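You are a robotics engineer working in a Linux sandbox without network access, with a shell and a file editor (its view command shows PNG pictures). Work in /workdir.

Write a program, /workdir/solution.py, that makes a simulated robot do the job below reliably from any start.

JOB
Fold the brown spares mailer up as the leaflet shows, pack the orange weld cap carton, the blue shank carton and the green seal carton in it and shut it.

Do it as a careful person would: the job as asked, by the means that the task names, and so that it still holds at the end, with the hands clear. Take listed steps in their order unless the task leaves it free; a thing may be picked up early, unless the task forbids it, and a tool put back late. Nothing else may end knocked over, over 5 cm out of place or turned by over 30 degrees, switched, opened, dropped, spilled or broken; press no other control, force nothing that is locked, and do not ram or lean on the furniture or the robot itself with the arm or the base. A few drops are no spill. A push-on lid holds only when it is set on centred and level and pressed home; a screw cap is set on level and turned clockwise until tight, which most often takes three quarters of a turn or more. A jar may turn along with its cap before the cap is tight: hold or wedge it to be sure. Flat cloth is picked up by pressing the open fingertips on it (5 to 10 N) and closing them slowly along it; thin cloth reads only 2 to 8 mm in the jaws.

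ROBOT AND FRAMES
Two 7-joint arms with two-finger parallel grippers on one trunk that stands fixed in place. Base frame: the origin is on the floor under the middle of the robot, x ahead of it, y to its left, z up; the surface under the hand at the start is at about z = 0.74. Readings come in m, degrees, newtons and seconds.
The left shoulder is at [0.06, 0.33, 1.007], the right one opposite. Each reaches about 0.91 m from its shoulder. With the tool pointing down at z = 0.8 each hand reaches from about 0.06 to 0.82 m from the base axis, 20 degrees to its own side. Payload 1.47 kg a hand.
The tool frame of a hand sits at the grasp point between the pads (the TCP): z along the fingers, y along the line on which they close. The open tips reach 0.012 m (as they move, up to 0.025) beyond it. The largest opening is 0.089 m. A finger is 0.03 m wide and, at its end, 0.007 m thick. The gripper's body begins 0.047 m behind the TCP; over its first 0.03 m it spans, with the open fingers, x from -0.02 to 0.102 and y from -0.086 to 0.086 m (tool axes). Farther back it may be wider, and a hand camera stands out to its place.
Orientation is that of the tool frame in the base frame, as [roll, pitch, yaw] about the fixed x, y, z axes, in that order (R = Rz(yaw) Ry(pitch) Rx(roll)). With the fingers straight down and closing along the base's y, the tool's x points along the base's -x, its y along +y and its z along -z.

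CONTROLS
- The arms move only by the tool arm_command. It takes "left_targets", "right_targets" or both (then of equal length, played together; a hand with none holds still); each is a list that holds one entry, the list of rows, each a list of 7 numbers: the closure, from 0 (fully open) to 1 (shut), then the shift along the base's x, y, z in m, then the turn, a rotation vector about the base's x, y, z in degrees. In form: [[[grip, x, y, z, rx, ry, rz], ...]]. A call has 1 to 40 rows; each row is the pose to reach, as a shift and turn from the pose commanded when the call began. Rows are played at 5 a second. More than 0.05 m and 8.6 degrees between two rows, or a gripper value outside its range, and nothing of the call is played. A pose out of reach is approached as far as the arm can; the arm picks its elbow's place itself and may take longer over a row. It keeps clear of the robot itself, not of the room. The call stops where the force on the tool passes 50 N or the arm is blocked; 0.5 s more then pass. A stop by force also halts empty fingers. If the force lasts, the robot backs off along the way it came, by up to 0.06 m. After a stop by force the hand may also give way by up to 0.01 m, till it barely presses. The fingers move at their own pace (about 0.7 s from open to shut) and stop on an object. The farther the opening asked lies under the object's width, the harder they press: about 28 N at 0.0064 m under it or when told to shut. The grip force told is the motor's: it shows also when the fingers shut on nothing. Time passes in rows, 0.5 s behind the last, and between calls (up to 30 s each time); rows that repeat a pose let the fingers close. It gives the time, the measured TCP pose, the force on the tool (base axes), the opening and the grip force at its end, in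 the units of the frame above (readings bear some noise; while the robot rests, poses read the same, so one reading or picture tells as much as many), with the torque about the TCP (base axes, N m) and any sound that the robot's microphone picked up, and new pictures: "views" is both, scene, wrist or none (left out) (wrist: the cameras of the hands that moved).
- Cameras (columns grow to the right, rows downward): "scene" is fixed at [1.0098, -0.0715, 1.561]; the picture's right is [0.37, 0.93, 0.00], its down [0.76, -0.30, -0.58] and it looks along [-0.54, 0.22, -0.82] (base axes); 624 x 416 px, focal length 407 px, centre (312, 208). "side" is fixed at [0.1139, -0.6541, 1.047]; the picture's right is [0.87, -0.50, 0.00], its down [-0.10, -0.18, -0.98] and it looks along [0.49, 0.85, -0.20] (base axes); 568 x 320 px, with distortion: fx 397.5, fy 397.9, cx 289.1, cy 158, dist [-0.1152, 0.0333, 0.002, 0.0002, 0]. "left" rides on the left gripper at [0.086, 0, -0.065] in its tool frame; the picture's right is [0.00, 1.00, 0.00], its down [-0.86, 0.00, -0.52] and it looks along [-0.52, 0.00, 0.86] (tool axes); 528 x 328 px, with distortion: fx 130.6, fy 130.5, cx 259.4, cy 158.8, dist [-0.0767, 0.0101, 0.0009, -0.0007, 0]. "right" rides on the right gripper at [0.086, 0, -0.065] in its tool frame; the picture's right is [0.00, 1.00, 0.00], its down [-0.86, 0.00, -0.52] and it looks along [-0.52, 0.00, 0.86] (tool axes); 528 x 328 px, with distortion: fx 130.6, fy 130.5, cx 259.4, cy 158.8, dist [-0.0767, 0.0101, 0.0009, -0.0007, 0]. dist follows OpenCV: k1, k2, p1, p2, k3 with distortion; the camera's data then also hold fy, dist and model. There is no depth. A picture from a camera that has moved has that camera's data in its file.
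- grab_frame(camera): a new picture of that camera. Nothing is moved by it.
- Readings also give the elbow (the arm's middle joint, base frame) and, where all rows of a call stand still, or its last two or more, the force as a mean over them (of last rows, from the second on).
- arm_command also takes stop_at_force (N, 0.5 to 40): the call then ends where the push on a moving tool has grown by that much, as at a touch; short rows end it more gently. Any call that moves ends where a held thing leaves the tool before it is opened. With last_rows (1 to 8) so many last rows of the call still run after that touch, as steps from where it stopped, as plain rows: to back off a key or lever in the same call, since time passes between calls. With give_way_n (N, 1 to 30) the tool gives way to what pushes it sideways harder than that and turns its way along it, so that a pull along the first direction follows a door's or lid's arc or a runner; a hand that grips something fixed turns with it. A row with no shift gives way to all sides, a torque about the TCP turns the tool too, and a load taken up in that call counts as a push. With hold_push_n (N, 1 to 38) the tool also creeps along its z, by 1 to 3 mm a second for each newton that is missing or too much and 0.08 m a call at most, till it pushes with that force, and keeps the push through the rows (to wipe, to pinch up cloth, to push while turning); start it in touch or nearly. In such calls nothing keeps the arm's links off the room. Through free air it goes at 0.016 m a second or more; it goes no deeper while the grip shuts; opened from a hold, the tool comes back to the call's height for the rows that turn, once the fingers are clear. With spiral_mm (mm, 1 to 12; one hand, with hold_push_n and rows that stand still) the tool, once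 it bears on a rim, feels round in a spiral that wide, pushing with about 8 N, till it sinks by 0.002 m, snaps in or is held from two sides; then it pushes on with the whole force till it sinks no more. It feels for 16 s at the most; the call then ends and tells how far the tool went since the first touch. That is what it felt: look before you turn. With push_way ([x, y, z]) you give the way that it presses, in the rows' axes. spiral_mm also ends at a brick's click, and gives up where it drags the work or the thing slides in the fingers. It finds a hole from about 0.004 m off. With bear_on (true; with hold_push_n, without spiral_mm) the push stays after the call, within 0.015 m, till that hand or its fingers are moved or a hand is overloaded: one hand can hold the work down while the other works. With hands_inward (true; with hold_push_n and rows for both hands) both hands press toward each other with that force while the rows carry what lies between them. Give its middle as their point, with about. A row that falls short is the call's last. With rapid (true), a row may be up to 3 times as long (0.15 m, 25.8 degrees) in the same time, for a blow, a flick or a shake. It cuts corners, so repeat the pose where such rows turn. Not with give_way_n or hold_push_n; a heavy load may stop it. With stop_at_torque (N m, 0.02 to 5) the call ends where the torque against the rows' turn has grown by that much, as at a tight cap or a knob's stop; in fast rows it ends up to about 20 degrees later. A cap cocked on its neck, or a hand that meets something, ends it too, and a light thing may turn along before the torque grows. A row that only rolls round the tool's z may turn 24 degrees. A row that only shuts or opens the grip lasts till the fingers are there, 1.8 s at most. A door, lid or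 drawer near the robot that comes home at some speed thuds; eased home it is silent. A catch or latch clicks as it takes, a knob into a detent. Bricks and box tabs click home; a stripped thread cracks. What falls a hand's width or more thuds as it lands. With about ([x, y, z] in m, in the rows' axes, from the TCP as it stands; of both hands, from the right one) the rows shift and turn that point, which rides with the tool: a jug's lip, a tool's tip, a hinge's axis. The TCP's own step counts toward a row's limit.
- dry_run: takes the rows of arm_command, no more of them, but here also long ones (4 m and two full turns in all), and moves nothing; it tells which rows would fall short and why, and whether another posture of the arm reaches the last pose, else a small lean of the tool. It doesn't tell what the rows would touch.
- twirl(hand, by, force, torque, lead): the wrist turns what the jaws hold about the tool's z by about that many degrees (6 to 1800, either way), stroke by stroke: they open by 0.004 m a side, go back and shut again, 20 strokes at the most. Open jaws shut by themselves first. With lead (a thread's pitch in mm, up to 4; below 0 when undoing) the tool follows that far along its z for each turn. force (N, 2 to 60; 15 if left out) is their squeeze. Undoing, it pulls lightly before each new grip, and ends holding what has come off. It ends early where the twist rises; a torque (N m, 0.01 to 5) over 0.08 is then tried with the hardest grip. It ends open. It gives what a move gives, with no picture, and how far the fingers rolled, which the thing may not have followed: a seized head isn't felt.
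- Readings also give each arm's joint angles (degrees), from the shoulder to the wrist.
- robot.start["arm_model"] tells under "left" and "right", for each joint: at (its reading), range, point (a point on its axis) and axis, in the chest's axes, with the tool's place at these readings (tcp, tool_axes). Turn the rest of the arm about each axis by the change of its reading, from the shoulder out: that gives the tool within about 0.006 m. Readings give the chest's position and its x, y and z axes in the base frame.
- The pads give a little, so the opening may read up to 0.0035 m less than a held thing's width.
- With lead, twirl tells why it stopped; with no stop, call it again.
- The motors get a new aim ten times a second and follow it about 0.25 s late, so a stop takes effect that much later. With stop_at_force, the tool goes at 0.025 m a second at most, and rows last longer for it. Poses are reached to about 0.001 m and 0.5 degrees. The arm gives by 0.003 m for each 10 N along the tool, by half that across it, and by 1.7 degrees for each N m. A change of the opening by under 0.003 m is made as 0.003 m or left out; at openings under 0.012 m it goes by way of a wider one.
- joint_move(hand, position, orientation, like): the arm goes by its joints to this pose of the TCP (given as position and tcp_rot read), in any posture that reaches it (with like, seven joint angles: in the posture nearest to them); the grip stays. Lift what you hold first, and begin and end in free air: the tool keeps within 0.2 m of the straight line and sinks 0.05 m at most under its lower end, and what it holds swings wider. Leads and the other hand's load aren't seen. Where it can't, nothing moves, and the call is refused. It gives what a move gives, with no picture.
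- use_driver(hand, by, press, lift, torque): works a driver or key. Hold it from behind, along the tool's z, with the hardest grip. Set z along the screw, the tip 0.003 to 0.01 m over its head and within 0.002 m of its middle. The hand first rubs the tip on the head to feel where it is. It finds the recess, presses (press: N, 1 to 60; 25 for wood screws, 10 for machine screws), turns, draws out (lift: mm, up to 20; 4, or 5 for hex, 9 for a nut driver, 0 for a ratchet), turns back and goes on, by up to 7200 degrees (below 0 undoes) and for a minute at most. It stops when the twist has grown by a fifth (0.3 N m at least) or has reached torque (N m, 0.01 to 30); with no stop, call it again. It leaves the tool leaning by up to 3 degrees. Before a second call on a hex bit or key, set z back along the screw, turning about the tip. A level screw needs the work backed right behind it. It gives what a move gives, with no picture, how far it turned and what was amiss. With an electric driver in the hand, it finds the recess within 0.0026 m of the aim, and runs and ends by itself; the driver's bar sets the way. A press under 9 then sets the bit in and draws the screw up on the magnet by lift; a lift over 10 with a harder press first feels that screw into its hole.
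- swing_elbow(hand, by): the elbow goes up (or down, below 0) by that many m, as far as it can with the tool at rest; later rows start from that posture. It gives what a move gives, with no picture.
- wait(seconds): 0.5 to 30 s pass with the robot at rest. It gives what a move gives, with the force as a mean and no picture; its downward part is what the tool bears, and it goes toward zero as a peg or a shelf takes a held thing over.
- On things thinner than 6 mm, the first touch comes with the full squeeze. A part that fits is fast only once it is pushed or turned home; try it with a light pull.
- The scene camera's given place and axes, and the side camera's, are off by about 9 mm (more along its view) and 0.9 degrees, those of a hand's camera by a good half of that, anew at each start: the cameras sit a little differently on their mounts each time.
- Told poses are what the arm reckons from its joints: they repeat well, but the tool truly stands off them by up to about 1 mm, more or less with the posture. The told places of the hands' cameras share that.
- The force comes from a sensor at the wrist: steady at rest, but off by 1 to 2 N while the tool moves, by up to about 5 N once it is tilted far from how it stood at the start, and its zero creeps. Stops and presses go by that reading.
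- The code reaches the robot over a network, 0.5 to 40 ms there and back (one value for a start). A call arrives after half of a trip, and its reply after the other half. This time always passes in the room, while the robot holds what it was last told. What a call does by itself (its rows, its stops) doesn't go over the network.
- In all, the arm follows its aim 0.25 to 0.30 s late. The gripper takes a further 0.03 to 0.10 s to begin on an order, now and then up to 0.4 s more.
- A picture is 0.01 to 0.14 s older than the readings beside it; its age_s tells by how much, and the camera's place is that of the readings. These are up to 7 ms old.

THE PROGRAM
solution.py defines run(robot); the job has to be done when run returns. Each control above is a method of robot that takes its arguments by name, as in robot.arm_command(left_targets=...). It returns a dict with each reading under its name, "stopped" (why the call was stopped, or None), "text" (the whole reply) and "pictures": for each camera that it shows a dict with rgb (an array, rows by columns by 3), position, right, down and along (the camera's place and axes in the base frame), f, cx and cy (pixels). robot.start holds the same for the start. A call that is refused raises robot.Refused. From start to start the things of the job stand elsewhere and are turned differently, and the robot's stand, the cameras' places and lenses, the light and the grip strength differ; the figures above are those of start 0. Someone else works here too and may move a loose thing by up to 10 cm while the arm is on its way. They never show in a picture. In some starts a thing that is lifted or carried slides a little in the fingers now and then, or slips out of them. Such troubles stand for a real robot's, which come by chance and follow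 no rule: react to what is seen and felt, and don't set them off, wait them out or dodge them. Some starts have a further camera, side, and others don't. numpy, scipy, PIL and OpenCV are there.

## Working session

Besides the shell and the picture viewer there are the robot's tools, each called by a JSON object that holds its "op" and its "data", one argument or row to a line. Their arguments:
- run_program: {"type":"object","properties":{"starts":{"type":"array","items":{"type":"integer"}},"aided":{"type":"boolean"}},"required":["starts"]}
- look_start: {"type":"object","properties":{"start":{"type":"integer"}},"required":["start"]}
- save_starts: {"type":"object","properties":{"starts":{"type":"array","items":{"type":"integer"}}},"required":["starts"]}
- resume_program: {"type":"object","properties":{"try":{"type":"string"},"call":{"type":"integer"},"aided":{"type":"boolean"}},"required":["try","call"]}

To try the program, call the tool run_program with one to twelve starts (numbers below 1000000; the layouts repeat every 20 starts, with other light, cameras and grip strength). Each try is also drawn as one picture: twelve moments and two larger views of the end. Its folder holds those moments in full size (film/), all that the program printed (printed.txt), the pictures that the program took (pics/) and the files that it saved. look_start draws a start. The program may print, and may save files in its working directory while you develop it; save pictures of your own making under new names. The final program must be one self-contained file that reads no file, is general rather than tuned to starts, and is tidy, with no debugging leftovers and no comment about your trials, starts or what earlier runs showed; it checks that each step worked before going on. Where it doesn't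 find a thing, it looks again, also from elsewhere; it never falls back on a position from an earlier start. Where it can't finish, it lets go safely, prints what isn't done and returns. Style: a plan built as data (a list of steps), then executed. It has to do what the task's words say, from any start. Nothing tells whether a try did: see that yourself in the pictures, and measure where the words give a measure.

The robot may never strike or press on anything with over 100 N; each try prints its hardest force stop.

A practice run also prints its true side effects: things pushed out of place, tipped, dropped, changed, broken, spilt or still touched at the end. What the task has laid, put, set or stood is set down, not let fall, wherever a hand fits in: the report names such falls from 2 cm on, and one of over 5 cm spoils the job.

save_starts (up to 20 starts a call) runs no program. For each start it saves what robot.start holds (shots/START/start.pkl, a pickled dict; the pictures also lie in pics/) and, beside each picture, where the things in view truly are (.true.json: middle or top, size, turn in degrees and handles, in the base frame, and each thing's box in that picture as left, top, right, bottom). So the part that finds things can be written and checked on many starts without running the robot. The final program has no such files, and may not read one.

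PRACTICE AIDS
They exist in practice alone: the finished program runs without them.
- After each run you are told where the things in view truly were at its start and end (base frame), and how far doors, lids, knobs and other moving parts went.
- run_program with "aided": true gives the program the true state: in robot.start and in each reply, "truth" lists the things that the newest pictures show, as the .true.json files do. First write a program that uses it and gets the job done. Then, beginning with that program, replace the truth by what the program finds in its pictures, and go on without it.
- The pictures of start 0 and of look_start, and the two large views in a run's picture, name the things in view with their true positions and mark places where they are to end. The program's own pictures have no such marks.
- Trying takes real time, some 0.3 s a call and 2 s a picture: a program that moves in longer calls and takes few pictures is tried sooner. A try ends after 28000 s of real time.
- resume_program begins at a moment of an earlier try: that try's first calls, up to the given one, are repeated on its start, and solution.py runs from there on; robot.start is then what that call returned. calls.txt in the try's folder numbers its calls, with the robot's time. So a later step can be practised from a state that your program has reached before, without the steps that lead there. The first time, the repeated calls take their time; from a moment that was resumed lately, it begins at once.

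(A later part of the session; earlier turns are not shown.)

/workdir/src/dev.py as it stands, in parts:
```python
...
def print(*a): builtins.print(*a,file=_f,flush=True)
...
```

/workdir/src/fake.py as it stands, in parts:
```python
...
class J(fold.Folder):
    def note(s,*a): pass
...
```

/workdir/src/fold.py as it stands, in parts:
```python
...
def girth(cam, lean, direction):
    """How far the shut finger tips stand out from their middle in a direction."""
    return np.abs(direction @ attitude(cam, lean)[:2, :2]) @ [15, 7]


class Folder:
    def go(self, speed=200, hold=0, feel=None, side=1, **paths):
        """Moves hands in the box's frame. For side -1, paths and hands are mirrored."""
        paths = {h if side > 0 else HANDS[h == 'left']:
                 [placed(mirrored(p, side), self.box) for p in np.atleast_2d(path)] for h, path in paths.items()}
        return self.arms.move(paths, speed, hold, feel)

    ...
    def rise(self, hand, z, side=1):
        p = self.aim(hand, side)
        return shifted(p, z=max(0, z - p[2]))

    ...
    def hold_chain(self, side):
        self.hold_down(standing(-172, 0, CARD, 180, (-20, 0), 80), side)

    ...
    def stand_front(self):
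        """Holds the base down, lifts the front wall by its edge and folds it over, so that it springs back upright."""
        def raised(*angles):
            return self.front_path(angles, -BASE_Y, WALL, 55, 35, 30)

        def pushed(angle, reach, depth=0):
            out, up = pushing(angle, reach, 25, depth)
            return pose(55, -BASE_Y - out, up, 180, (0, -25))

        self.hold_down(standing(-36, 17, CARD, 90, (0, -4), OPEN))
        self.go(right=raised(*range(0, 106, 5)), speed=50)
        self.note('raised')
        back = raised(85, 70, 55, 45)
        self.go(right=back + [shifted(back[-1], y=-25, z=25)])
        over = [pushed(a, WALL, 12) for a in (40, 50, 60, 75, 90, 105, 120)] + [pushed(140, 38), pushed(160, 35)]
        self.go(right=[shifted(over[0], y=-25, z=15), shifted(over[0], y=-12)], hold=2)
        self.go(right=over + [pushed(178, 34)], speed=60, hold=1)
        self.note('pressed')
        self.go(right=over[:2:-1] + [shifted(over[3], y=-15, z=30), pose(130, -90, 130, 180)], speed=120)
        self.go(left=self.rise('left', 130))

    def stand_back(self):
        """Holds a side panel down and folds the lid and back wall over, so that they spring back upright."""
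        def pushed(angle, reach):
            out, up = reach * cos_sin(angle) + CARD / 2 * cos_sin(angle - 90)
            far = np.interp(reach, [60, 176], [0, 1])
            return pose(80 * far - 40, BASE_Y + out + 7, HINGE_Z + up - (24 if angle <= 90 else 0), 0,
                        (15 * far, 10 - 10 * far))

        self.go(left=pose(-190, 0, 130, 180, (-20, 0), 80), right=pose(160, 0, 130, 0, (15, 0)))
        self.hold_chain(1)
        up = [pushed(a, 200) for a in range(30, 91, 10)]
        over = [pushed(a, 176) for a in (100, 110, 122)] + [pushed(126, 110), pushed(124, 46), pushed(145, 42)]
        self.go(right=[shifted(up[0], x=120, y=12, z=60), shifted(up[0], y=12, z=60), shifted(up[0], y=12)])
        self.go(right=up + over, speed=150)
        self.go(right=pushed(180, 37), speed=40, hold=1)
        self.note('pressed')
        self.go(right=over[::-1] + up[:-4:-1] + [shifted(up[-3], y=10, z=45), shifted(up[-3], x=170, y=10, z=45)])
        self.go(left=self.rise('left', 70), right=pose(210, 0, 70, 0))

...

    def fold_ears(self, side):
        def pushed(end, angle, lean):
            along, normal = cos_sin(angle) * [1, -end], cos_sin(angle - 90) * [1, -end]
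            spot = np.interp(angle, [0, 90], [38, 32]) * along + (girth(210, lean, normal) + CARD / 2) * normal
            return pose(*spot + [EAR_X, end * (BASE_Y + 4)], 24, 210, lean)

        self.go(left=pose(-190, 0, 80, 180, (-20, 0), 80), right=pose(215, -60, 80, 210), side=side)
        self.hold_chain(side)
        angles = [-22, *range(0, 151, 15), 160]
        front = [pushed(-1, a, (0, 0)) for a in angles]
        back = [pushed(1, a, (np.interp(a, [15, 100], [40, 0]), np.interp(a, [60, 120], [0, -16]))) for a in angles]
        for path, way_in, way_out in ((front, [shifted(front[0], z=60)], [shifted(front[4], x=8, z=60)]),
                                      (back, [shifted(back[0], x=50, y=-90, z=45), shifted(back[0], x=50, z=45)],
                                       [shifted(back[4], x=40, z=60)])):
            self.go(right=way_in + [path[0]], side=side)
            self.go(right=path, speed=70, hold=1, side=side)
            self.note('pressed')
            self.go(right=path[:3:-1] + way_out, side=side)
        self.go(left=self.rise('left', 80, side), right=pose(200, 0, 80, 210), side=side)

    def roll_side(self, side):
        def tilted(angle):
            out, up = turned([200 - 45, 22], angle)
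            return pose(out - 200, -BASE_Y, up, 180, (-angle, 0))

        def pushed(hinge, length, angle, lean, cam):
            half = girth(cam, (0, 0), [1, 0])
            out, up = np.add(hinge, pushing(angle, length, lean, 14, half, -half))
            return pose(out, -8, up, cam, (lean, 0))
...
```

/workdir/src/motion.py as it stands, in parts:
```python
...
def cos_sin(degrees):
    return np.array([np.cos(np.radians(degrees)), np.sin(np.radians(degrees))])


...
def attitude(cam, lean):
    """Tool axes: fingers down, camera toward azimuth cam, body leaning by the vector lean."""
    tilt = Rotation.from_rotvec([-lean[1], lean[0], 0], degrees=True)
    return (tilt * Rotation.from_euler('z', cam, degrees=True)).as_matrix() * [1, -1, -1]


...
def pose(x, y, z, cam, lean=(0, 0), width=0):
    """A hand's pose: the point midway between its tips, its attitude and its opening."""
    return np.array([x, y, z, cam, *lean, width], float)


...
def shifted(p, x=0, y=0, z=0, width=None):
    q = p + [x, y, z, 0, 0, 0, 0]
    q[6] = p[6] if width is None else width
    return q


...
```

View /workdir/start0/pics/000_scene.png

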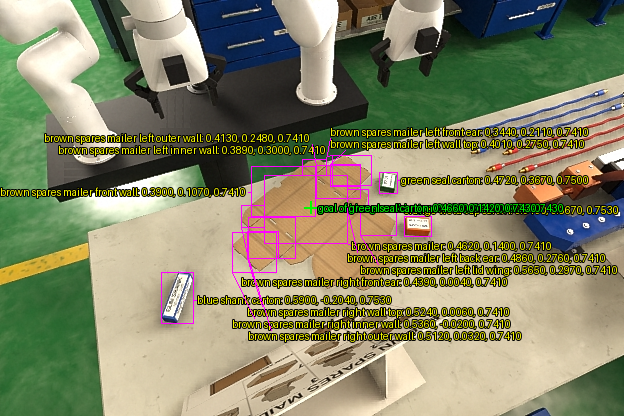

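```bash
cd /workdir; ./L 2 | cut -c1-260; echo; ./L 1 | cut -c1-260; ls runs/033_start11 runs/033_start11/pics | head -60
```

```text
== 4 stand_front [] @21
[26] raised d[1. 2.4 2.] t0 bw=36 fw=98 | l e[2.8 3.6 10.7] F[-1.4 -0.1 20.5] w89 q3=7 r e[-0.9 -0.8 0.6] F[0.2 -3.6 0.5] w29 q3=76
[31] pressed d[1. 2.4 2.] t0 bw=36 fw=148 lfe=-30 rfe=-30 | l e[2.8 3.7 10.6] F[-1.7 -1.5 21.9] w89 q3=7 r e[-1.5 0.6 11.4] F[7.6 -8. 31.] w0 q3=58
[35] end d[-1. 0.4 2.] t0 bw=36 fw=75 lfe=-15 rfe=-15 | l e[-0.4 -0.3 0.1] F[0.5 -0.1 -0.1] w88 q3=10 r e[-0.8 -0.1 0.4] F[0. 0. 0.3] w0 q3=16
== 5 stand_back [] @35
[43] pressed d[-1. 0.4 2.] t0 bw=142 fw=75 lbe=-10 lfe=-15 rbe=-10 | l e[1.8 2.7 8.9] F[2.4 -2.5 23.9] w84 q3=-3 r e[-3.7 9.9 16.1] F[3.3 5.4 26.7] w0 q3=31
 stop 45 stopped in row 4 (left hand): the held thing left the tool; the commanded pose is now the measured one
[48] end d[-1. -4.6 1.] t0 lfe=-15 rfe=-15 | l e[-0.3 -0.3 0.4] F[0.5 0.6 -0.5] w80 q3=-4 r e[0.5 -1. -0.2] F[0.3 0. -0.1] w0 q3=37
== 6 locate [] @48
== 7 square_up [] @49
[55] end d[0. 0. 0.] t0 lfe=-15 rfe=-15 | l e[0.4 0.5 0.7] F[0.3 -0.1 0.7] w0 q3=27 r e[0.8 -0. -0.1] F[0.7 0. 0.2] w0 q3=53
== 8 fold_ears [1] @55
[62] pressed d[0. 1. 0.] t0 bw=70 fw=70 lfe=-15 rfe=156 | l e[1.8 3.3 9.2] F[3.3 -2.1 22.7] w84 q3=4 r e[0.3 -0.5 0.6] F[0. 0.8 0.4] w0 q3=14
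[67] pressed d[-6. 6. 2.] t0 bw=66 lfe=-14 rbe=138 rfe=80 rlw=60 | l e[-1.1 3. 8.2] F[-2.4 -2.3 21.7] w84 q3=4 r e[0.8 -0.5 0.6] F[0.2 -0.2 -0.1] w0 q3=-26
 stop 69 stopped in row 3 (left hand): the held thing left the tool; the commanded pose is now the measured one
[72] end d[-5. 6. 2.] t0 lfe=-14 rbe=55 rfe=80 | l e[-0.2 0.2 0.3] F[0.4 0.4 -0.5] w80 q3=3 r e[-0.1 0.5 -0.3] F[0.1 0.1 0.2] w0 q3=-1
== 9 fold_ears [-1] @72
 stop 76 stopped in row 5 (left hand): the force on the tool passed its limit at 111 N (the readings are from after the stop); the commanded pose is now the me
 in fold_ears
 self.go(right=way_in + [path[0]], side=side)
 ~~~~~~~^^^^^^^^^^^^^^^^^^^^^^^^^^^^^^^^^^^^^
 File "/workdir/src/fold.py", line 32, in go
 return self.arms.move(paths, speed, hold, feel)
 ~~~~~~~~~~~~~~^^^^^^^^^^^^^^^^^^^^^^^^^^
 File "/workdir/src/motion.py", line 138, in move
 raise Trouble(f'a hand did not get where it was sent ({stopped})')
motion.Trouble: a hand did not get where it was sent (stopped in row 5 (left hand): the force on the tool passed its limit at 111 N (the readings are from after the stop); the commanded pose is now the measured one)

[39. -10. -3. 161. -2. 30. -83.] [15. 9. 10. 149. 53. 20. 66.]
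[79] fail d[-5. 7. 2.] t0 fw=68 lfe=-14 rbe=55 rfe=80 rlw=60 | l e[0. 0. 0.] F[-1.2 -0.9 2.5] w0 q3=-3 r e[0. 0. 0.] F[0.7 -0.3 2.6] w80 q3=10

== 4 test [] @21
[25] held 0 d[1. 3.4 3.] t0 bw=36 fw=95 | l e[3.1 4.4 10.2] F[-1.4 0.1 21.1] w90 q3=7 r e[-0.8 -1.4 0.3] F[-1. -4.3 -0.8] w29 q3=76
[27] free d[1. 3.4 3.] t0 bw=36 fw=46 | l e[3.1 4.4 10.2] F[-1.8 0. 21.1] w90 q3=7 r e[-0.5 0.6 -0.3] F[-0.3 0.6 -0.1] w28 q3=76
[30] held 2 d[1. 3.4 3.] t0 bw=36 fw=95 | l e[3.2 4.4 10.2] F[-1.9 -0.2 22.] w90 q3=7 r e[-1.1 -1.6 -0.2] F[-0.6 -3.9 0.7] w29 q3=76
[32] free d[1. 3.4 3.] t0 bw=36 fw=52 | l e[3.1 4.4 10.2] F[-1.6 0.4 20.9] w90 q3=7 r e[-0.4 0.5 0.4] F[-0.8 0.5 -0.3] w28 q3=75
[35] held 5 d[1. 3.4 3.] t0 bw=36 fw=95 | l e[3.2 4.4 10.2] F[-1.7 0.2 21.1] w90 q3=7 r e[-0.4 -1.2 0.1] F[-1.6 -3.3 0.5] w29 q3=74
[37] free d[1. 3.4 3.] t0 bw=36 fw=55 | l e[3.2 4.5 10.2] F[-1.6 0. 21.5] w90 q3=7 r e[-0.1 -0.2 0.3] F[-0.7 0.5 -0.2] w28 q3=77
[40] held 10 d[1. 3.4 3.] t0 bw=36 fw=95 | l e[3.2 4.5 10.2] F[-1.4 0.3 20.9] w90 q3=7 r e[-0.4 -1.4 0.1] F[-1.4 -3.4 -0.5] w29 q3=73
[42] free d[1. 3.4 3.] t0 bw=36 fw=55 | l e[3.3 4.5 10.2] F[-1.3 1.1 20.] w90 q3=7 r e[-0. 0.6 -0.2] F[-0.7 0.7 -0.4] w28 q3=74
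[45] held 25 d[1. 3.4 3.] t0 bw=36 fw=95 | l e[3.3 4.6 10.2] F[-1.5 0.4 20.9] w90 q3=7 r e[-0.4 -1.5 -0.1] F[-1.3 -3.1 -0.1] w29 q3=73
[47] free d[1. 3.4 3.] t0 bw=36 fw=55 | l e[3.4 4.8 10.1] F[-1.4 -0.3 21.9] w90 q3=7 r e[-0.2 -0.6 -0.7] F[-1. 0.1 -0.5] w28 q3=77
[49] later d[1. 3.4 3.] t0 bw=36 fw=55 | l e[3.4 4.8 10.1] F[-1.4 -0.3 21.9] w90 q3=7 r e[-0.2 -0.6 -0.7] F[-1. 0.1 -0.5] w28 q3=77
[50] end d[1. 3.4 3.] t0 bw=36 fw=55 | l e[3.4 4.8 10.1] F[-1.4 -0.3 21.9] w90 q3=7 r e[-0.2 -0.6 -0.7] F[-1. 0.1 -0.5] w28 q3=77
runs/033_start11:
calls.txt
film
film.png
hist.pkl
log.txt
pics
printed.txt
solution.py

runs/033_start11/pics:
031_right.json
031_right.png
036_right.json
036_right.png
037_left.json
037_left.png
042_right.json
042_right.png
043_left.json
043_left.png
046_right.json
046_right.png
047_left.json
047_left.png
057_right.json
057_right.png
058_left.json
058_left.png
063_right.json
063_right.png
064_left.json
064_left.png
065_scene.json
065_scene.png
071_right.json
071_right.png
072_left.json
072_left.png
080_right.json
080_right.png
081_left.json
081_left.png
086_right.json
086_right.png
087_left.json
087_left.png
091_right.json
091_right.png
092_left.json
092_left.png
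098_scene.json
098_scene.png
099_left.json
099_left.png
100_right.json
100_right.png
```

```bash
cd /workdir/src; mkdir -p old; mv ex*.py old/; cat > blank.py <<'EOF'
from motion import *

CARD = 2.5
HINGE_Z = 1.4
BASE_X, BASE_Y = 93.3, 54.1
WALL = 50.5
EAR_X = 90.
LID_Y, TUCK_Y = 105.1, 209.7
WING_X = 82.


def make_panels():
    """The flat blank in its own frame (mm; y toward the lid): for each panel its parent, crease and outline."""
    def strip(half, y0, y1):
        return [(-half, y0), (half, y0), (half, y1), (-half, y1)]

    panels = {
        'base': (None, (0, 0), (1, 0), strip(BASE_X, -BASE_Y, BASE_Y)),
        'front': ('base', (0, -BASE_Y), (0, -1), strip(EAR_X, -BASE_Y - WALL, -BASE_Y)),
        'back': ('base', (0, BASE_Y), (0, 1), strip(EAR_X, BASE_Y, LID_Y)),
        'lid': ('back', (0, LID_Y), (0, 1), strip(WING_X, LID_Y, TUCK_Y)),
        'tuck': ('lid', (0, TUCK_Y), (0, 1), [(-79, TUCK_Y), (79, TUCK_Y), (79, 234), (73, 248), (59, 254),
                                              (-59, 254), (-73, 248), (-79, 234)]),
    }
    ear = np.array([(90, 56.5), (140.5, 56.5), (140.5, 85), (115, 101.5), (90, 103)])
    for side in (1, -1):
        for name, parent, outline in (
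                ('front ear', 'front', ear * [1, -1]), ('back ear', 'back', ear),
                ('wing', 'lid', [(WING_X, 108), (96, 113), (108, 127), (124, 152), (124, 188), (WING_X, 202)]),
                ('outer', 'base', [(BASE_X, -54), (144.4, -54), (144.4, 54), (BASE_X, 54)]),
                ('top', ('outer', side), [(144.4, -51), (151.2, -51), (151.2, 51), (144.4, 51)]),
                ('inner', ('top', side), [(151.2, -51), (200, -48), (200, 48), (151.2, 51)])):
            outline = np.multiply(outline, [side, 1])
            panels[name, side] = parent, outline[0], (side, 0), outline
    return panels


PANELS = make_panels()


def panel_places(angles):
    """Each panel's turn and shift from its flat place, for the given angles of the creases."""
    places = {None: (np.eye(3), np.zeros(3))}
    for name, (parent, crease, out, _) in PANELS.items():
        axes, shift = places[parent]
        fold = cv2.Rodrigues(np.radians(angles.get(name, 0.)) * np.array([out[1], -out[0], 0.]))[0]
        pivot = np.array([*crease, HINGE_Z])
        places[name] = axes @ fold, shift + axes @ (pivot - fold @ pivot)
    return places
EOF
cat > clear.py <<'EOF'
"""offline clearance between gripper and panels"""
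from blank import *
np.set_printoptions(precision=1,suppress=True,linewidth=200)
def _box(x0,x1,y0,y1,h0,h1,step=4):
    g=[np.linspace(a,b,max(2,int(abs(b-a)/step)+2)) for a,b in((x0,x1),(y0,y1),(h0,h1))]
    P=np.stack(np.meshgrid(*g,indexing='ij'),-1); m=np.ones(P.shape[:3],bool); m[1:-1,1:-1,1:-1]=False
    return P[m]
def grip_pts(w):
    """tool frame points (x, y, height above tip)"""
    o={}; h=w/2; fl=np.interp(w,[0,45,89],[50,70,82]); d=np.interp(w,[0,45,89],[0,1.5,16.8])
    f=[_box(-15,15,h,h+7,0,10,2),_box(-15,15,h,h+12,10,42,3)]
    for t in np.linspace(0,1,6): f.append(_box(-15,15,h+(12-8)*1+t*(fl-h-16),h+12+t*(fl-h-12),42+20*t,46+20*t,4))
    f.append(_box(-15,15,fl-20,fl,62,100,5))
    f=np.vstack(f); o['fin']=np.vstack([f,f*[1,-1,1]]); 
    o['tip']=o['fin'][o['fin'][:,2]<=42]; o['knuckle']=o['fin'][o['fin'][:,2]>42]; del o['fin']
    o['body']=np.vstack([_box(-26,26,-52,52,72-d,105-d,6),_box(-55,35,-52,52,105-d,145-d,6),_box(-42,42,-42,42,145-d,260-d,8)])
    o['cam']=np.vstack([_box(82,112,-22,22,90-d,120-d,5),_box(35,100,-15,15,115-d,150-d,6)])
    return o
def world(p):
    R=attitude(p[3],p[4:6]); return {k:(v*[1,1,-1])@R.T+p[:3] for k,v in grip_pts(p[6]).items()}
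def pdist(P,poly):
    poly=np.array(poly,float); a=poly; b=np.roll(poly,-1,0); e=b-a
    d=P[:,None,:2]-a; t=np.clip((d*e).sum(-1)/(e*e).sum(-1),0,1); dd=np.linalg.norm(d-t[...,None]*e,axis=-1).min(1)
    cr=e[:,0]*d[...,1]-e[:,1]*d[...,0]; ins=(cr>=0).all(1)|(cr<=0).all(1)
    return np.hypot(np.where(ins,0,dd),P[:,2]-HINGE_Z)-CARD/2
def nm(k): return k if isinstance(k,str) else k[0]+'-+'[k[1]>0]
def clr(p,ang,lim=8,skip=(),extra=()):
    W=world(p); pl=panel_places(ang); o=[]
    for k,(_,_,_,poly) in PANELS.items():
        if k in skip: continue
        R,t=pl[k]
        for part,P in W.items():
            d=pdist((P-t)@R,poly).min()
            if d<lim: o.append(f'{part}/{nm(k)}:{d:.0f}')
    for part,P in W.items():
        if P[:,2].min()<(0 if part=='tip' else lim): o.append(f'{part}/table:{P[:,2].min():.0f}')
        for n,c,s in extra:
            d=np.linalg.norm(np.maximum(np.abs(P-c)-np.array(s)/2,0),axis=1).min()
            if d<lim: o.append(f'{part}/{n}:{d:.0f}')
    return ' '.join(o)
def hh(p,q):
    from scipy.spatial import cKDTree
    return cKDTree(np.vstack(list(world(p).values()))).query(np.vstack(list(world(q).values())))[0].min()
def state(front=84,back=84,lid=0,tuck=0,fe=(0,0),be=(0,0),wing=(0,0),chain=((0,0,0),(0,0,0))):
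    a=dict(front=front,back=back,lid=lid,tuck=tuck)
    for i,s in enumerate((-1,1)):
        a['front ear',s]=fe[i]; a['back ear',s]=be[i]; a['wing',s]=wing[i]
        for n,v in zip(('outer','top','inner'),chain[i]): a[n,s]=v
    return a
def draw(file,items,scale=1.3):
    """items: list of (angles,[poses]); three orthographic views each"""
    rows=[]
    for ang,ps in items:
        pl=panel_places(ang); ims=[]
        for ax in ((0,2),(1,2),(0,1)):
            im=np.full((int(260*scale),int(340*scale),3),255,np.uint8)
            off=np.array([170,20 if ax[1]==2 else 130])
            px=lambda P:np.int32(np.c_[(P[:,ax[0]]+off[0])*scale,im.shape[0]-(P[:,ax[1]]+off[1])*scale])
            for p,c in zip(ps,((200,120,120),(120,190,120))):
                for P in world(p).values():
                    for u in px(P): cv2.circle(im,tuple(map(int,u)),0,c)
            for k,(_,_,_,poly) in PANELS.items():
                R,t=pl[k]; cv2.polylines(im,[px(np.c_[poly,np.full(len(poly),HINGE_Z)]@R.T+t)],True,(20,60,160))
            ims.append(im)
        rows.append(np.hstack(ims))
    cv2.imwrite(file,np.vstack(rows))
EOF
cat > /tmp/t1.py <<'EOF'
import sys; sys.path.insert(0,'/workdir/src')
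from clear import *
from fold import girth
def pushed(end, angle, cam, lean, r, z):
    along, normal = cos_sin(angle) * [1, -end], cos_sin(angle - 90) * [1, -end]
    spot = r * along + (girth(cam, lean, normal) + CARD / 2) * normal
    return pose(*spot + [EAR_X, end * (BASE_Y + 4)], z, cam, lean)
for back in (78,86):
  print('back',back)
  for a in [-22,0,15,30,45,60,75,90,105,120,135,150]:
    lean=(np.interp(a,[20,110],[48,0]),np.interp(a,[45,120],[0,-18])); cam=np.interp(a,[30,120],[180,215])
    p=pushed(1,a,cam,lean,np.interp(a,[0,90],[40,32]),22)
    print(a,p,clr(p,state(back=back,be=(0,max(a,0)),fe=(0,80)),12))
EOF
python3 /tmp/t1.py
```

```text
back 78
-22 [122.8  83.7  22.  180.   48.    0.    0. ] tip/back ear+:8
0 [130.   66.4  22.  180.   48.    0.    0. ] tip/back ear+:-1 tip/outer+:10
15 [130.1  58.3  22.  180.   48.    0.    0. ] tip/back ear+:-1 tip/outer+:8 tip/top+:9
30 [128.7  50.5  22.  180.   42.7   0.    0. ] tip/back ear+:-1 tip/outer+:9 tip/top+:10
45 [126.4  43.6  22.  185.8  34.7   0.    0. ] tip/back ear+:-1 tip/outer+:10 tip/top+:12
60 [121.8  36.4  22.  191.7  26.7  -3.6   0. ] tip/back ear+:-0 knuckle/wing+:6 body/wing+:-0 tip/outer+:12
75 [113.8  30.   22.  197.5  18.7  -7.2   0. ] tip/back ear+:-0 knuckle/wing+:3 body/wing+:3
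90 [107.5  26.1  22.  203.3  10.7 -10.8   0. ] tip/back ear+:-0 knuckle/wing+:7 body/wing+:4
105 [ 98.   22.8  22.  209.2   2.7 -14.4   0. ] tip/front ear+:9 tip/back ear+:-1
120 [ 86.1  23.4  22.  215.    0.  -18.    0. ] knuckle/front ear+:11 tip/back ear+:-1
135 [ 75.   27.8  22.  215.    0.  -18.    0. ] tip/back ear+:-1
150 [ 66.7  34.4  22.  215.    0.  -18.    0. ] tip/back:10 knuckle/lid:10 body/lid:9 tip/back ear+:1 body/wing+:11
back 86
-22 [122.8  83.7  22.  180.   48.    0.    0. ] 
0 [130.   66.4  22.  180.   48.    0.    0. ] tip/back ear+:-1 tip/outer+:10
15 [130.1  58.3  22.  180.   48.    0.    0. ] tip/back ear+:-1 tip/outer+:8 tip/top+:9
30 [128.7  50.5  22.  180.   42.7   0.    0. ] tip/back ear+:0 cam/wing+:9 tip/outer+:9 tip/top+:10
45 [126.4  43.6  22.  185.8  34.7   0.    0. ] cam/lid:11 cam/tuck:11 tip/back ear+:1 cam/wing+:6 tip/outer+:10 tip/top+:12
60 [121.8  36.4  22.  191.7  26.7  -3.6   0. ] tip/back ear+:1 knuckle/wing+:10 body/wing+:0 tip/outer+:12
75 [113.8  30.   22.  197.5  18.7  -7.2   0. ] tip/back ear+:1 knuckle/wing+:-1 body/wing+:-1
90 [107.5  26.1  22.  203.3  10.7 -10.8   0. ] knuckle/lid:7 body/lid:9 tip/back ear+:-0 knuckle/wing+:-1 body/wing+:-1
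105 [ 98.   22.8  22.  209.2   2.7 -14.4   0. ] knuckle/lid:6 body/lid:7 tip/front ear+:9 tip/back ear+:-1 knuckle/wing+:3 body/wing+:-1
120 [ 86.1  23.4  22.  215.    0.  -18.    0. ] knuckle/lid:8 body/lid:4 knuckle/front ear+:11 tip/back ear+:-1 body/wing+:2
135 [ 75.   27.8  22.  215.    0.  -18.    0. ] knuckle/lid:4 body/lid:0 body/tuck:8 tip/back ear+:-1 body/wing+:0
150 [ 66.7  34.4  22.  215.    0.  -18.    0. ] tip/back:7 tip/lid:12 knuckle/lid:-1 body/lid:-1 body/tuck:-0 tip/back ear+:-1 body/wing+:-1
```

```bash
cat > /tmp/t1.py <<'EOF'
import sys; sys.path.insert(0,'/workdir/src')
from clear import *
from fold import girth
import itertools
def pushed(end, angle, cam, lean, r, z):
    along, normal = cos_sin(angle) * [1, -end], cos_sin(angle - 90) * [1, -end]
    spot = r * along + (girth(cam, lean, normal) + CARD / 2) * normal
    return pose(*spot + [EAR_X, end * (BASE_Y + 4)], z, cam, lean)
def md(p,ang,keys):
    W=np.vstack(list(world(p).values()))[::3]; pl=panel_places(ang)
    return min(pdist((W-pl[k][1])@pl[k][0],PANELS[k][3]).min() for k in keys)
for a in [-15,20,45,70,95,120,140]:
    res=[]
    for cam in (180,200,220,240):
      for lx in (0,15,30,45):
        for ly in (0,-12,-24):
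            p=pushed(1,a,cam,(lx,ly),np.interp(a,[0,90],[42,36]),22)
            res.append((round(md(p,state(back=88),['lid',('wing',1)])),cam,lx,ly))
    print(a,sorted([r for r in res if r[0]>=10],key=lambda r:np.hypot(r[2],r[3]))[:9])
EOF
python3 /tmp/t1.py
```

```text
-15 [(11, 220, 30, 0), (18, 240, 30, 0), (12, 220, 30, -12), (11, 200, 30, -24), (12, 180, 45, 0), (12, 200, 45, 0), (19, 220, 45, 0), (30, 240, 45, 0), (10, 180, 45, -12)]
20 [(15, 220, 30, 0), (17, 200, 30, -12), (24, 180, 30, -24), (14, 200, 30, -24), (15, 180, 45, 0), (19, 200, 45, 0), (32, 220, 45, 0), (23, 240, 45, 0), (18, 180, 45, -12)]
45 [(12, 200, 30, 0), (17, 180, 30, -12), (23, 180, 30, -24), (14, 200, 30, -24), (13, 220, 30, -24), (12, 240, 30, -24), (11, 180, 45, 0), (29, 200, 45, 0), (21, 220, 45, 0)]
70 [(10, 220, 15, -24), (15, 240, 15, -24), (10, 180, 30, -12), (19, 180, 30, -24), (16, 200, 30, -24), (16, 220, 30, -24), (20, 240, 30, -24), (13, 180, 45, 0), (14, 200, 45, 0)]
95 [(15, 180, 0, -24), (14, 200, 0, -24), (14, 220, 0, -24), (12, 240, 0, -24), (15, 180, 15, -24), (14, 200, 15, -24), (18, 220, 15, -24), (15, 240, 15, -24), (16, 180, 30, -24)]
120 [(18, 180, 0, -24), (16, 200, 0, -24), (12, 220, 0, -24), (11, 240, 0, -24), (16, 180, 15, -24), (15, 200, 15, -24), (11, 220, 15, -24), (11, 240, 15, -24), (15, 180, 30, -24)]
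140 [(13, 180, 0, -24), (10, 200, 0, -24), (11, 180, 15, -24), (16, 240, 45, -24)]
```

```bash
cat > /tmp/t1.py <<'EOF'
import sys; sys.path.insert(0,'/workdir/src')
from clear import *
from fold import girth
def pushed(end, angle, cam, lean, r, z):
    along, normal = cos_sin(angle) * [1, -end], cos_sin(angle - 90) * [1, -end]
    spot = r * along + (girth(cam, lean, normal) + CARD / 2) * normal
    return pose(*spot + [EAR_X, end * (BASE_Y + 4)], z, cam, lean)
for back in (78,88):
  print('back',back)
  for a in [-30,0,20,40,60,80,100,120,140]:
    lean=(np.interp(a,[40,110],[38,5]),np.interp(a,[0,80],[-12,-24])); cam=np.interp(a,[30,120],[195,195])
    p=pushed(1,a,cam,lean,np.interp(a,[0,90],[40,34]),24)
    print(a,p[:6],clr(p,state(front=88,back=back,be=(0,max(a,0)),fe=(0,0)),13,skip=[('outer',1),('top',1)]))
for front in (78,88):
  print('front',front)
  for a in [-30,0,20,40,60,80,100,120,140]:
    p=pushed(-1,a,210,(0,0),np.interp(a,[0,90],[38,32]),24)
    print(a,p[:6],clr(p,state(front=front,back=88,be=(0,82),fe=(0,max(a,0))),13,skip=[('outer',1),('top',1)]))
EOF
python3 /tmp/t1.py
```

```text
back 78
-30 [120.1  86.   24.  195.   38.  -12. ] tip/back ear+:2
0 [130.   70.6  24.  195.   38.  -12. ] tip/back ear+:-1
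20 [131.7  59.6  24.  195.   38.  -15. ] tip/back ear+:-1
40 [129.6  47.2  24.  195.   38.  -18. ] tip/back ear+:-1
60 [122.9  35.6  24.  195.   28.6 -21. ] tip/back ear+:-0
80 [111.7  26.7  24.  195.   19.1 -24. ] tip/back ear+:-0
100 [101.2  21.6  24.  195.    9.7 -24. ] knuckle/front ear+:9 tip/back ear+:0
120 [ 87.2  20.4  24.  195.    5.  -24. ] knuckle/front:7 knuckle/front ear+:8 tip/back ear+:0
140 [ 72.6  25.9  24.  195.    5.  -24. ] knuckle/front:10 tip/back ear+:1
back 88
-30 [120.1  86.   24.  195.   38.  -12. ] cam/lid:7 cam/tuck:7 tip/back ear+:9 cam/wing+:2
0 [130.   70.6  24.  195.   38.  -12. ] tip/back ear+:-1 cam/wing+:12
20 [131.7  59.6  24.  195.   38.  -15. ] tip/back ear+:-1
40 [129.6  47.2  24.  195.   38.  -18. ] tip/back ear+:1
60 [122.9  35.6  24.  195.   28.6 -21. ] tip/back ear+:2 knuckle/wing+:8 body/wing+:9
80 [111.7  26.7  24.  195.   19.1 -24. ] tip/back ear+:1 knuckle/wing+:10
100 [101.2  21.6  24.  195.    9.7 -24. ] knuckle/front ear+:9 tip/back ear+:-1 knuckle/wing+:12 body/wing+:12
120 [ 87.2  20.4  24.  195.    5.  -24. ] knuckle/front:7 knuckle/front ear+:8 tip/back ear+:-1
140 [ 72.6  25.9  24.  195.    5.  -24. ] knuckle/front:10 knuckle/lid:8 body/lid:10 tip/back ear+:-1 knuckle/wing+:8 body/wing+:8
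front 78
-30 [114.  -92.5  24.  210.    0.    0. ] tip/front ear+:10
0 [128.  -72.9  24.  210.    0.    0. ] tip/front ear+:-1
20 [128.1 -55.7  24.  210.    0.    0. ] tip/front ear+:-1
40 [124.  -43.6  24.  210.    0.    0. ] tip/front ear+:-1
60 [119.8 -36.1  24.  210.    0.    0. ] tip/front ear+:-1
80 [112.7 -28.9  24.  210.    0.    0. ] tip/front ear+:-1
100 [101.9 -23.5  24.  210.    0.    0. ] tip/front ear+:-1 body/wing+:8
120 [ 88.1 -22.3  24.  210.    0.    0. ] tip/front ear+:0 tip/back ear+:9 body/wing+:7
140 [ 76.9 -23.9  24.  210.    0.    0. ] tip/front ear+:0 body/wing+:9
front 88
-30 [114.  -92.5  24.  210.    0.    0. ] 
0 [128.  -72.9  24.  210.    0.    0. ] tip/front ear+:-1
20 [128.1 -55.7  24.  210.    0.    0. ] tip/front ear+:-1
40 [124.  -43.6  24.  210.    0.    0. ] tip/front ear+:-1
60 [119.8 -36.1  24.  210.    0.    0. ] tip/front ear+:-1
80 [112.7 -28.9  24.  210.    0.    0. ] tip/front ear+:-1
100 [101.9 -23.5  24.  210.    0.    0. ] tip/front ear+:-1 body/wing+:8
120 [ 88.1 -22.3  24.  210.    0.    0. ] tip/front ear+:-1 tip/back ear+:9 body/wing+:7
140 [ 76.9 -23.9  24.  210.    0.    0. ] tip/front:12 tip/front ear+:-1 body/wing+:9
```

```bash
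cd /workdir/src; python3 - <<'EOF'
s=open('fold.py').read()
s=s.replace('''from motion import *

CARD = 2.5
HINGE_Z = 1.4
BASE_X, BASE_Y = 93.3, 54.1
WALL = 50.5
EAR_X = 90.
OVERHANG = 20.
''','''from blank import *

OVERHANG = 20.
DWELL = 30
''')
s=s.replace("self.go(right=over + [pushed(178, 34)], speed=60, hold=1)","self.go(right=over + [pushed(166, 35)], speed=60, hold=DWELL)")
s=s.replace("self.go(right=pushed(180, 37), speed=40, hold=1)","self.go(right=pushed(168, 38), speed=40, hold=DWELL)")
a=s.index("    def fold_ears"); b=s.index("    def roll_side")
s=s[:a]+'''    def fold_ears(self, side):
        """Holds the far side panel down and folds the two ears over, keeping clear of the lid's wing."""
        def pushed(end, angle, cam, lean):
            along, normal = cos_sin(angle) * [1, -end], cos_sin(angle - 90) * [1, -end]
            spot = np.interp(angle, [0, 90], [41, 34]) * along + (girth(cam, lean, normal) + CARD / 2) * normal
            return pose(*spot + [EAR_X, end * (BASE_Y + 3)], 24, cam, lean)

        angles = range(0, 145, 12)
        back = [pushed(1, a, np.interp(a, [0, 60], [205, 195]),
                       (np.interp(a, [50, 115], [38, 5]), np.interp(a, [0, 80], [-12, -24]))) for a in angles]
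        front = [pushed(-1, a, 210, (0, -8)) for a in angles]
        self.go(left=pose(-190, 0, 90, 180, (-20, 0), 80), right=pose(215, -20, 90, 210), side=side)
        self.hold_chain(side)
        for path, y in ((back, 20), (front, -22)):
            self.go(right=[shifted(path[0], x=70, y=y, z=55), shifted(path[0], x=60, y=y, z=10)], side=side)
            self.go(right=[shifted(path[0], y=y)] + path, speed=70, hold=DWELL, side=side)
            self.note('pressed')
            self.go(right=path[:3:-1] + [shifted(path[4], x=50, z=20), shifted(path[4], x=70, z=60)], speed=120, side=side)
        self.go(left=self.rise('left', 90, side), right=pose(215, 0, 90, 210), side=side)

'''+s[b:]
open('fold.py','w').write(s)
EOF
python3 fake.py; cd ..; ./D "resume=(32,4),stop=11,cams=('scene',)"
```

```text
190 home l: q4 132..132 q5 0..0 q6 73..73 q7 103..103 r: q4 132..132 q5 -0..-0 q6 73..73 q7 103..103  
190 locate   
190 place_blank l: q4 138..166 q5 0..0 q6 21..68 q7 105..125 r: q4 138..177 q5 -0..0 q6 21..69 q7 106..140  
190 crease_back l: q4 118..155 q5 1..19 q6 40..67 q7 23..113 r: q4 154..174 q5 -72..-0 q6 36..48 q7 -39..132  
190 stand_front l: q4 140..153 q5 -11..2 q6 16..44 q7 44..61 r: q4 159..167 q5 -71..-0 q6 25..58 q7 -31..59  
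190 stand_back l: q4 150..177 q5 -4..73 q6 17..53 q7 53..91 r: q4 115..170 q5 -0..22 q6 38..61 q7 -25..135  
190 locate   
190 square_up l: q4 154..178 q5 -19..18 q6 32..48 q7 106..153 r: q4 151..171 q5 -18..-4 q6 33..47 q7 130..155  
190 fold_ears 1 l: q4 151..155 q5 -13..55 q6 23..46 q7 58..131 r: q4 136..171 q5 -150..127 q6 -5..47 q7 -179..176 BAD 9 [('right', 39, 7, [6, 12, 0, 140, 77, 37, -177], [487.0, -196.0, 793.0])]
190 fold_ears -1 l: q4 131..174 q5 -15..169 q6 -19..42 q7 -180..178 r: q4 148..152 q5 1..56 q6 22..42 q7 -94..81 BAD 28 [('left', 51, 7, [3, 12, 0, 140, 75, 38, -178], [487.0, 216.0, 793.0])]
190 locate   
190 roll_side -1 l: q4 138..153 q5 -14..64 q6 20..54 q7 -167..-112 r: q4 137..151 q5 -0..27 q6 27..46 q7 92..136  
190 roll_side 1 l: q4 140..148 q5 -8..10 q6 27..46 q7 -129..134 r: q4 136..155 q5 -14..67 q6 21..52 q7 -167..128  
370 home l: q4 132..132 q5 0..0 q6 73..73 q7 103..103 r: q4 132..132 q5 -0..-0 q6 73..73 q7 103..103  
370 locate   
370 place_blank l: q4 123..134 q5 0..0 q6 29..67 q7 104..112 r: q4 130..149 q5 -0..0 q6 24..67 q7 104..119  
370 crease_back l: q4 72..120 q5 1..12 q6 46..87 q7 21..103 r: q4 133..155 q5 -96..-0 q6 20..42 q7 -60..111  
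370 stand_front l: q4 108..126 q5 -5..1 q6 26..51 q7 31..40 r: q4 140..152 q5 -96..-0 q6 16..50 q7 -55..50  
370 stand_back l: q4 123..142 q5 -2..48 q6 26..46 q7 40..80 r: q4 61..144 q5 -0..20 q6 39..67 q7 -49..125  
370 locate   
370 square_up l: q4 142..148 q5 -19..21 q6 33..46 q7 89..135 r: q4 140..146 q5 -18..-4 q6 34..47 q7 115..137  
370 fold_ears 1 l: q4 138..143 q5 -14..46 q6 27..46 q7 63..127 r: q4 98..142 q5 -165..180 q6 -53..47 q7 -177..177 BAD 10 [('right', 40, 8, [15, 19, 0, 133, 90, 31, -177], [519.0, -137.0, 782.0])]
370 fold_ears -1 l: q4 114..162 q5 -13..146 q6 -21..43 q7 -178..180 r: q4 99..108 q5 -179..-146 q6 -53..-38 q7 -176..171 BAD 14 [('right', 48, 0, [17, 27, 0, 99, -179, -53, 83], [469.0, -204.0, 855.0])]
370 locate   
370 roll_side -1 l: q4 126..140 q5 -11..60 q6 23..54 q7 -162..-114 r: q4 87..105 q5 -180..-158 q6 -60..-45 q7 -91..-50 BAD 14 [('right', 60, 4, [35, 29, 0, 93, -177, -56, -57], [423.0, -58.0, 871.0])]
370 roll_side 1 l: q4 129..137 q5 -7..10 q6 30..48 q7 -135..128 r: q4 81..114 q5 -180..174 q6 -59..-40 q7 -172..170 BAD 8 [('right', 74, 0, [39, 31, 0, 89, -179, -59, -58], [416.0, -41.0, 874.0])]
```

{"op": "resume_program", "data": {
  "try": "032_start11",
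  "call": 21,
  "aided": true
}}

```text
start 11: the program ran to its end; ended at 201 s after 62 calls; force stops 0; side effects: none; picture: runs/035_start11/film.png
truly, at the start (base frame, m): brown spares mailer middle [0.445, 0.05, 0.741], turned -99.0 degrees; orange weld cap carton middle [0.409, 0.374, 0.753], turned 71.0 degrees; brown spares mailer inside top [0.449, 0.05, 0.743], turned -99.0 degrees; blue shank carton middle [0.387, -0.355, 0.753], turned 2.0 degrees; green seal carton middle [0.615, 0.353, 0.75], turned -17.0 degrees; brown spares mailer right wall top middle [0.422, -0.096, 0.741], turned to 0.0 degrees (shut 90.0, open 0.0); brown spares mailer right inner wall middle [0.418, -0.124, 0.741], turned to 0.0 degrees (shut 90.0, open 0.0); brown spares mailer right outer wall middle [0.427, -0.067, 0.741], turned to -0.0 degrees (shut 90.0, open 0.0); brown spares mailer right back ear middle [0.505, -0.074, 0.741], turned to 0.0 degrees (shut 90.0, open 0.0); brown spares mailer right front ear middle [0.35, -0.049, 0.741], turned to -0.0 degrees (shut 90.0, open 0.0); brown spares mailer left inner wall middle [0.473, 0.224, 0.741], turned to 0.0 degrees (shut 90.0, open 0.0); brown spares mailer right lid wing middle [0.586, -0.074, 0.741], turned to 0.0 degrees (shut 90.0, open 0.0); brown spares mailer left wall top middle [0.468, 0.196, 0.741], turned to 0.0 degrees (shut 90.0, open 0.0); brown spares mailer back wall middle [0.524, 0.038, 0.741], turned to -0.0 degrees (shut 90.0, open 0.0); brown spares mailer left back ear middle [0.54, 0.15, 0.741], turned to 0.0 degrees (shut 90.0, open 0.0); brown spares mailer left outer wall middle [0.464, 0.168, 0.741], turned to -0.0 degrees (shut 90.0, open 0.0)
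truly, at the end (base frame, m): brown spares mailer middle [0.401, 0.03, 0.742], turned -90.0 degrees; orange weld cap carton middle [0.409, 0.374, 0.753], turned 71.0 degrees; brown spares mailer inside top [0.405, 0.03, 0.743], turned -90.0 degrees; blue shank carton middle [0.387, -0.355, 0.753], turned 2.0 degrees; green seal carton middle [0.615, 0.353, 0.75], turned -17.0 degrees; brown spares mailer right inner wall middle [0.402, -0.146, 0.742], turned to 0.1 degrees (shut 90.0, open 0.0); brown spares mailer right wall top middle [0.402, -0.118, 0.742], turned to -0.1 degrees (shut 90.0, open 0.0); brown spares mailer right lid wing middle [0.472, -0.07, 0.845], turned to 0.0 degrees (shut 90.0, open 0.0); brown spares mailer left inner wall middle [0.401, 0.206, 0.742], turned to 0.1 degrees (shut 90.0, open 0.0); brown spares mailer right front ear middle [0.367, -0.061, 0.769], turned to 86.2 degrees (shut 90.0, open 0.0); brown spares mailer right outer wall middle [0.402, -0.089, 0.742], turned to -0.0 degrees (shut 90.0, open 0.0); brown spares mailer right back ear middle [0.437, -0.062, 0.769], turned to 84.1 degrees (shut 90.0, open 0.0); brown spares mailer left wall top middle [0.401, 0.178, 0.742], turned to -0.1 degrees (shut 90.0, open 0.0); brown spares mailer left lid wing middle [0.471, 0.131, 0.845], turned to 0.2 degrees (shut 90.0, open 0.0); brown spares mailer left outer wall middle [0.401, 0.149, 0.742], turned to 0.0 degrees (shut 90.0, open 0.0); brown spares mailer left back ear middle [0.436, 0.123, 0.769], turned to 83.2 degrees (shut 90.0, open 0.0)
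truly, parts that move: brown spares mailer right wall top turns from 90 (shut) to 0 (open) degrees: 0 at the start, -0.1 to 0.3 on the way, -0.1 at the end; brown spares mailer right inner wall turns from 90 (shut) to 0 (open) degrees: 0 at the start, 0 to 0.2 on the way, 0.1 at the end; brown spares mailer right outer wall turns from 90 (shut) to 0 (open) degrees: -0 at the start, -0 to 0.6 on the way, -0 at the end; brown spares mailer right back ear turns from 90 (shut) to 0 (open) degrees: 0 at the start, -27.4 to 143.1 on the way, 84.1 at the end; brown spares mailer right front ear turns from 90 (shut) to 0 (open) degrees: -0 at the start, -37.1 to 147 on the way, 86.2 at the end; brown spares mailer left inner wall turns from 90 (shut) to 0 (open) degrees: 0 at the start, 0 to 0.2 on the way, 0.1 at the end; brown spares mailer right lid wing turns from 90 (shut) to 0 (open) degrees: 0 at the start, 0 to 0 on the way, 0 at the end; brown spares mailer left wall top turns from 90 (shut) to 0 (open) degrees: 0 at the start, -0.2 to 0 on the way, -0.1 at the end
```

```bash
cd /workdir; ./L | cut -c1-230
```

```text
== 4 stand_front [] @21
[25] raised d[1. 2.4 2.] t0 bw=36 fw=98 | l e[2.6 4.2 10.5] F[-1.4 0. 20.2] w89 q3=7 r e[-1. -1.3 0.1] F[-1.2 -3.7 -0.4] w29 q3=76
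[30] pressed d[1. 2.4 2.] t0 bw=36 fw=149 lfe=-37 rfe=-37 | l e[2.6 4.3 10.5] F[-1.8 -0.1 20.8] w89 q3=7 r e[-2. 1.9 6.8] F[1.6 -2.3 15.] w0 q3=58
[33] end d[1. 1.4 2.] t0 bw=36 fw=87 lfe=-17 rfe=-17 | l e[-0.1 -0.9 0.2] F[-0.2 0.4 0.4] w89 q3=10 r e[-0. 0.3 0.4] F[-0.2 -0.1 -0.1] w0 q3=16
== 5 stand_back [] @33
[40] pressed d[1. 1.4 2.] t0 bw=148 fw=87 lbe=-27 lfe=-17 rbe=-27 | l e[2. 2.9 8.8] F[2.4 -2.6 23.7] w84 q3=-3 r e[-2.2 5. 8.8] F[2.6 3.2 17.5] w0 q3=30
 stop 42 stopped in row 3 (left hand): the held thing left the tool; the commanded pose is now the measured one
[44] end d[0. -0.6 2.] t0 lbe=-10 lfe=-17 rfe=-17 | l e[-0.3 0.3 0.5] F[0.3 0.2 -0.1] w80 q3=-3 r e[0.3 -0.6 -0.5] F[0.1 -0.6 -0.1] w0 q3=34
== 6 locate [] @44
== 7 square_up [] @45
[50] end d[0. 0. 0.] t0 lfe=-17 rbe=-10 rfe=-17 | l e[0.2 -0.7 0.3] F[0. -0.7 0.8] w0 q3=27 r e[0.3 -1. 0.3] F[0.5 -0.5 -0.1] w0 q3=49
== 8 fold_ears [1] @50
[57] pressed d[0. -1. 0.] t0 bw=82 lbe=-10 lfe=-17 rbe=143 rfe=-17 | l e[2. 3.2 9.] F[2.9 -3.1 22.8] w84 q3=4 r e[1. -0.4 -0.] F[-0.2 -0.1 0.] w0 q3=70
[62] pressed d[-1. 2. 0.] t0 fw=81 lbe=-10 lfe=-17 rbe=84 rfe=147 | l e[1.6 3.8 9.] F[2.5 -2.4 22.4] w84 q3=4 r e[0.8 -0.5 0.1] F[0.1 0.6 0.1] w0 q3=150
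 stop 64 stopped in row 2 (left hand): the held thing left the tool; the commanded pose is now the measured one
[66] end d[-1. 1. 0.] t0 lbe=-10 lfe=-17 rfe=86 | l e[-0.6 -0.3 0.1] F[0.8 0.3 -0.2] w80 q3=2 r e[0.7 -0.6 -0.4] F[0.4 0.1 0.3] w0 q3=131
== 9 fold_ears [-1] @66
[73] pressed d[-1. 1. 1.] t0 bw=82 lbe=142 lfe=-17 rbe=84 rfe=86 | l e[-0.7 -0.8 -0.2] F[0.6 0.5 0.2] w0 q3=-122 r e[-2.2 2.8 9.1] F[-1.8 -2.3 22.4] w84 q3=151
[78] pressed d[-1. 2. 0.] t0 bw=80 fw=81 lbe=83 lfe=146 rbe=84 rfe=86 | l e[-0.4 -0. 0.3] F[-0.2 0.7 0.1] w0 q3=12 r e[-2. 3. 9.1] F[-1.8 -2. 22.4] w84 q3=151
 stop 80 stopped in row 2 (right hand): the held thing left the tool; the commanded pose is now the measured one
[82] end d[0. 1. 0.] t0 lbe=83 rbe=84 rfe=86 | l e[0.2 0.2 -0.6] F[0.7 -0.2 0.3] w0 q3=-6 r e[-0.2 0.2 0.] F[-0.3 0.3 -0.2] w80 q3=145
== 10 locate [] @82
== 11 roll_side [-1] @83
```

```bash
cd /workdir; python3 -c "
import pickle
st=pickle.load(open('shots/11/start.pkl','rb')); print(st['arm_model']['right']['range'])"; cat > /tmp/t1.py <<'EOF'
import sys; sys.path.insert(0,'/workdir/src')
from clear import *
from fold import girth
def pushed(end, angle, cam, lean):
    along, normal = cos_sin(angle) * [1, -end], cos_sin(angle - 90) * [1, -end]
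    spot = np.interp(angle, [0, 90], [41, 34]) * along + (girth(cam, lean, normal) + CARD / 2) * normal
    return pose(*spot + [EAR_X, end * (BASE_Y + 3)], 24, cam, lean)
for cam,l in ((205,(38,-12)),(190,(38,-14)),(185,(36,-18)),(180,(36,-22))):
  for dx,dy,dz in((70,20,55),(60,20,10),(0,20,0),(0,0,0)):
    p=shifted(pushed(1,0,cam,l),dx,dy,dz); print(cam,l,dx,dy,clr(p,state(front=88,back=88,be=(0,-10)),20,skip=[('outer',1),('top',1)]))
EOF
python3 /tmp/t1.py; ls runs/035_start11/pics | tail -4
```

```text
[[-175.0, 175.0], [-116.0, 118.0], [-175.0, 175.0], [-3.0, 181.0], [-175.0, 175.0], [-95.0, 178.0], [-175.0, 175.0]]
205 (38, -12) 70 20 
205 (38, -12) 60 20 
205 (38, -12) 0 20 tip/back ear+:7 cam/wing+:5
205 (38, -12) 0 0 tip/back ear+:-1
190 (38, -14) 70 20 
190 (38, -14) 60 20 
190 (38, -14) 0 20 cam/lid:14 cam/tuck:16 tip/back ear+:7 cam/wing+:4
190 (38, -14) 0 0 tip/back ear+:-1 cam/wing+:12 tip/inner+:18
185 (36, -18) 70 20 
185 (36, -18) 60 20 
185 (36, -18) 0 20 cam/lid:9 cam/tuck:12 tip/back ear+:6 cam/wing+:3
185 (36, -18) 0 0 cam/lid:19 tip/back ear+:-1 cam/wing+:12 tip/inner+:18
180 (36, -22) 70 20 
180 (36, -22) 60 20 
180 (36, -22) 0 20 cam/lid:11 cam/tuck:14 tip/back ear+:4 cam/wing+:3
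180 (36, -22) 0 0 tip/back ear+:-1 cam/wing+:14 tip/inner+:17
107_scene.json
107_scene.png
108_scene.json
108_scene.png
```

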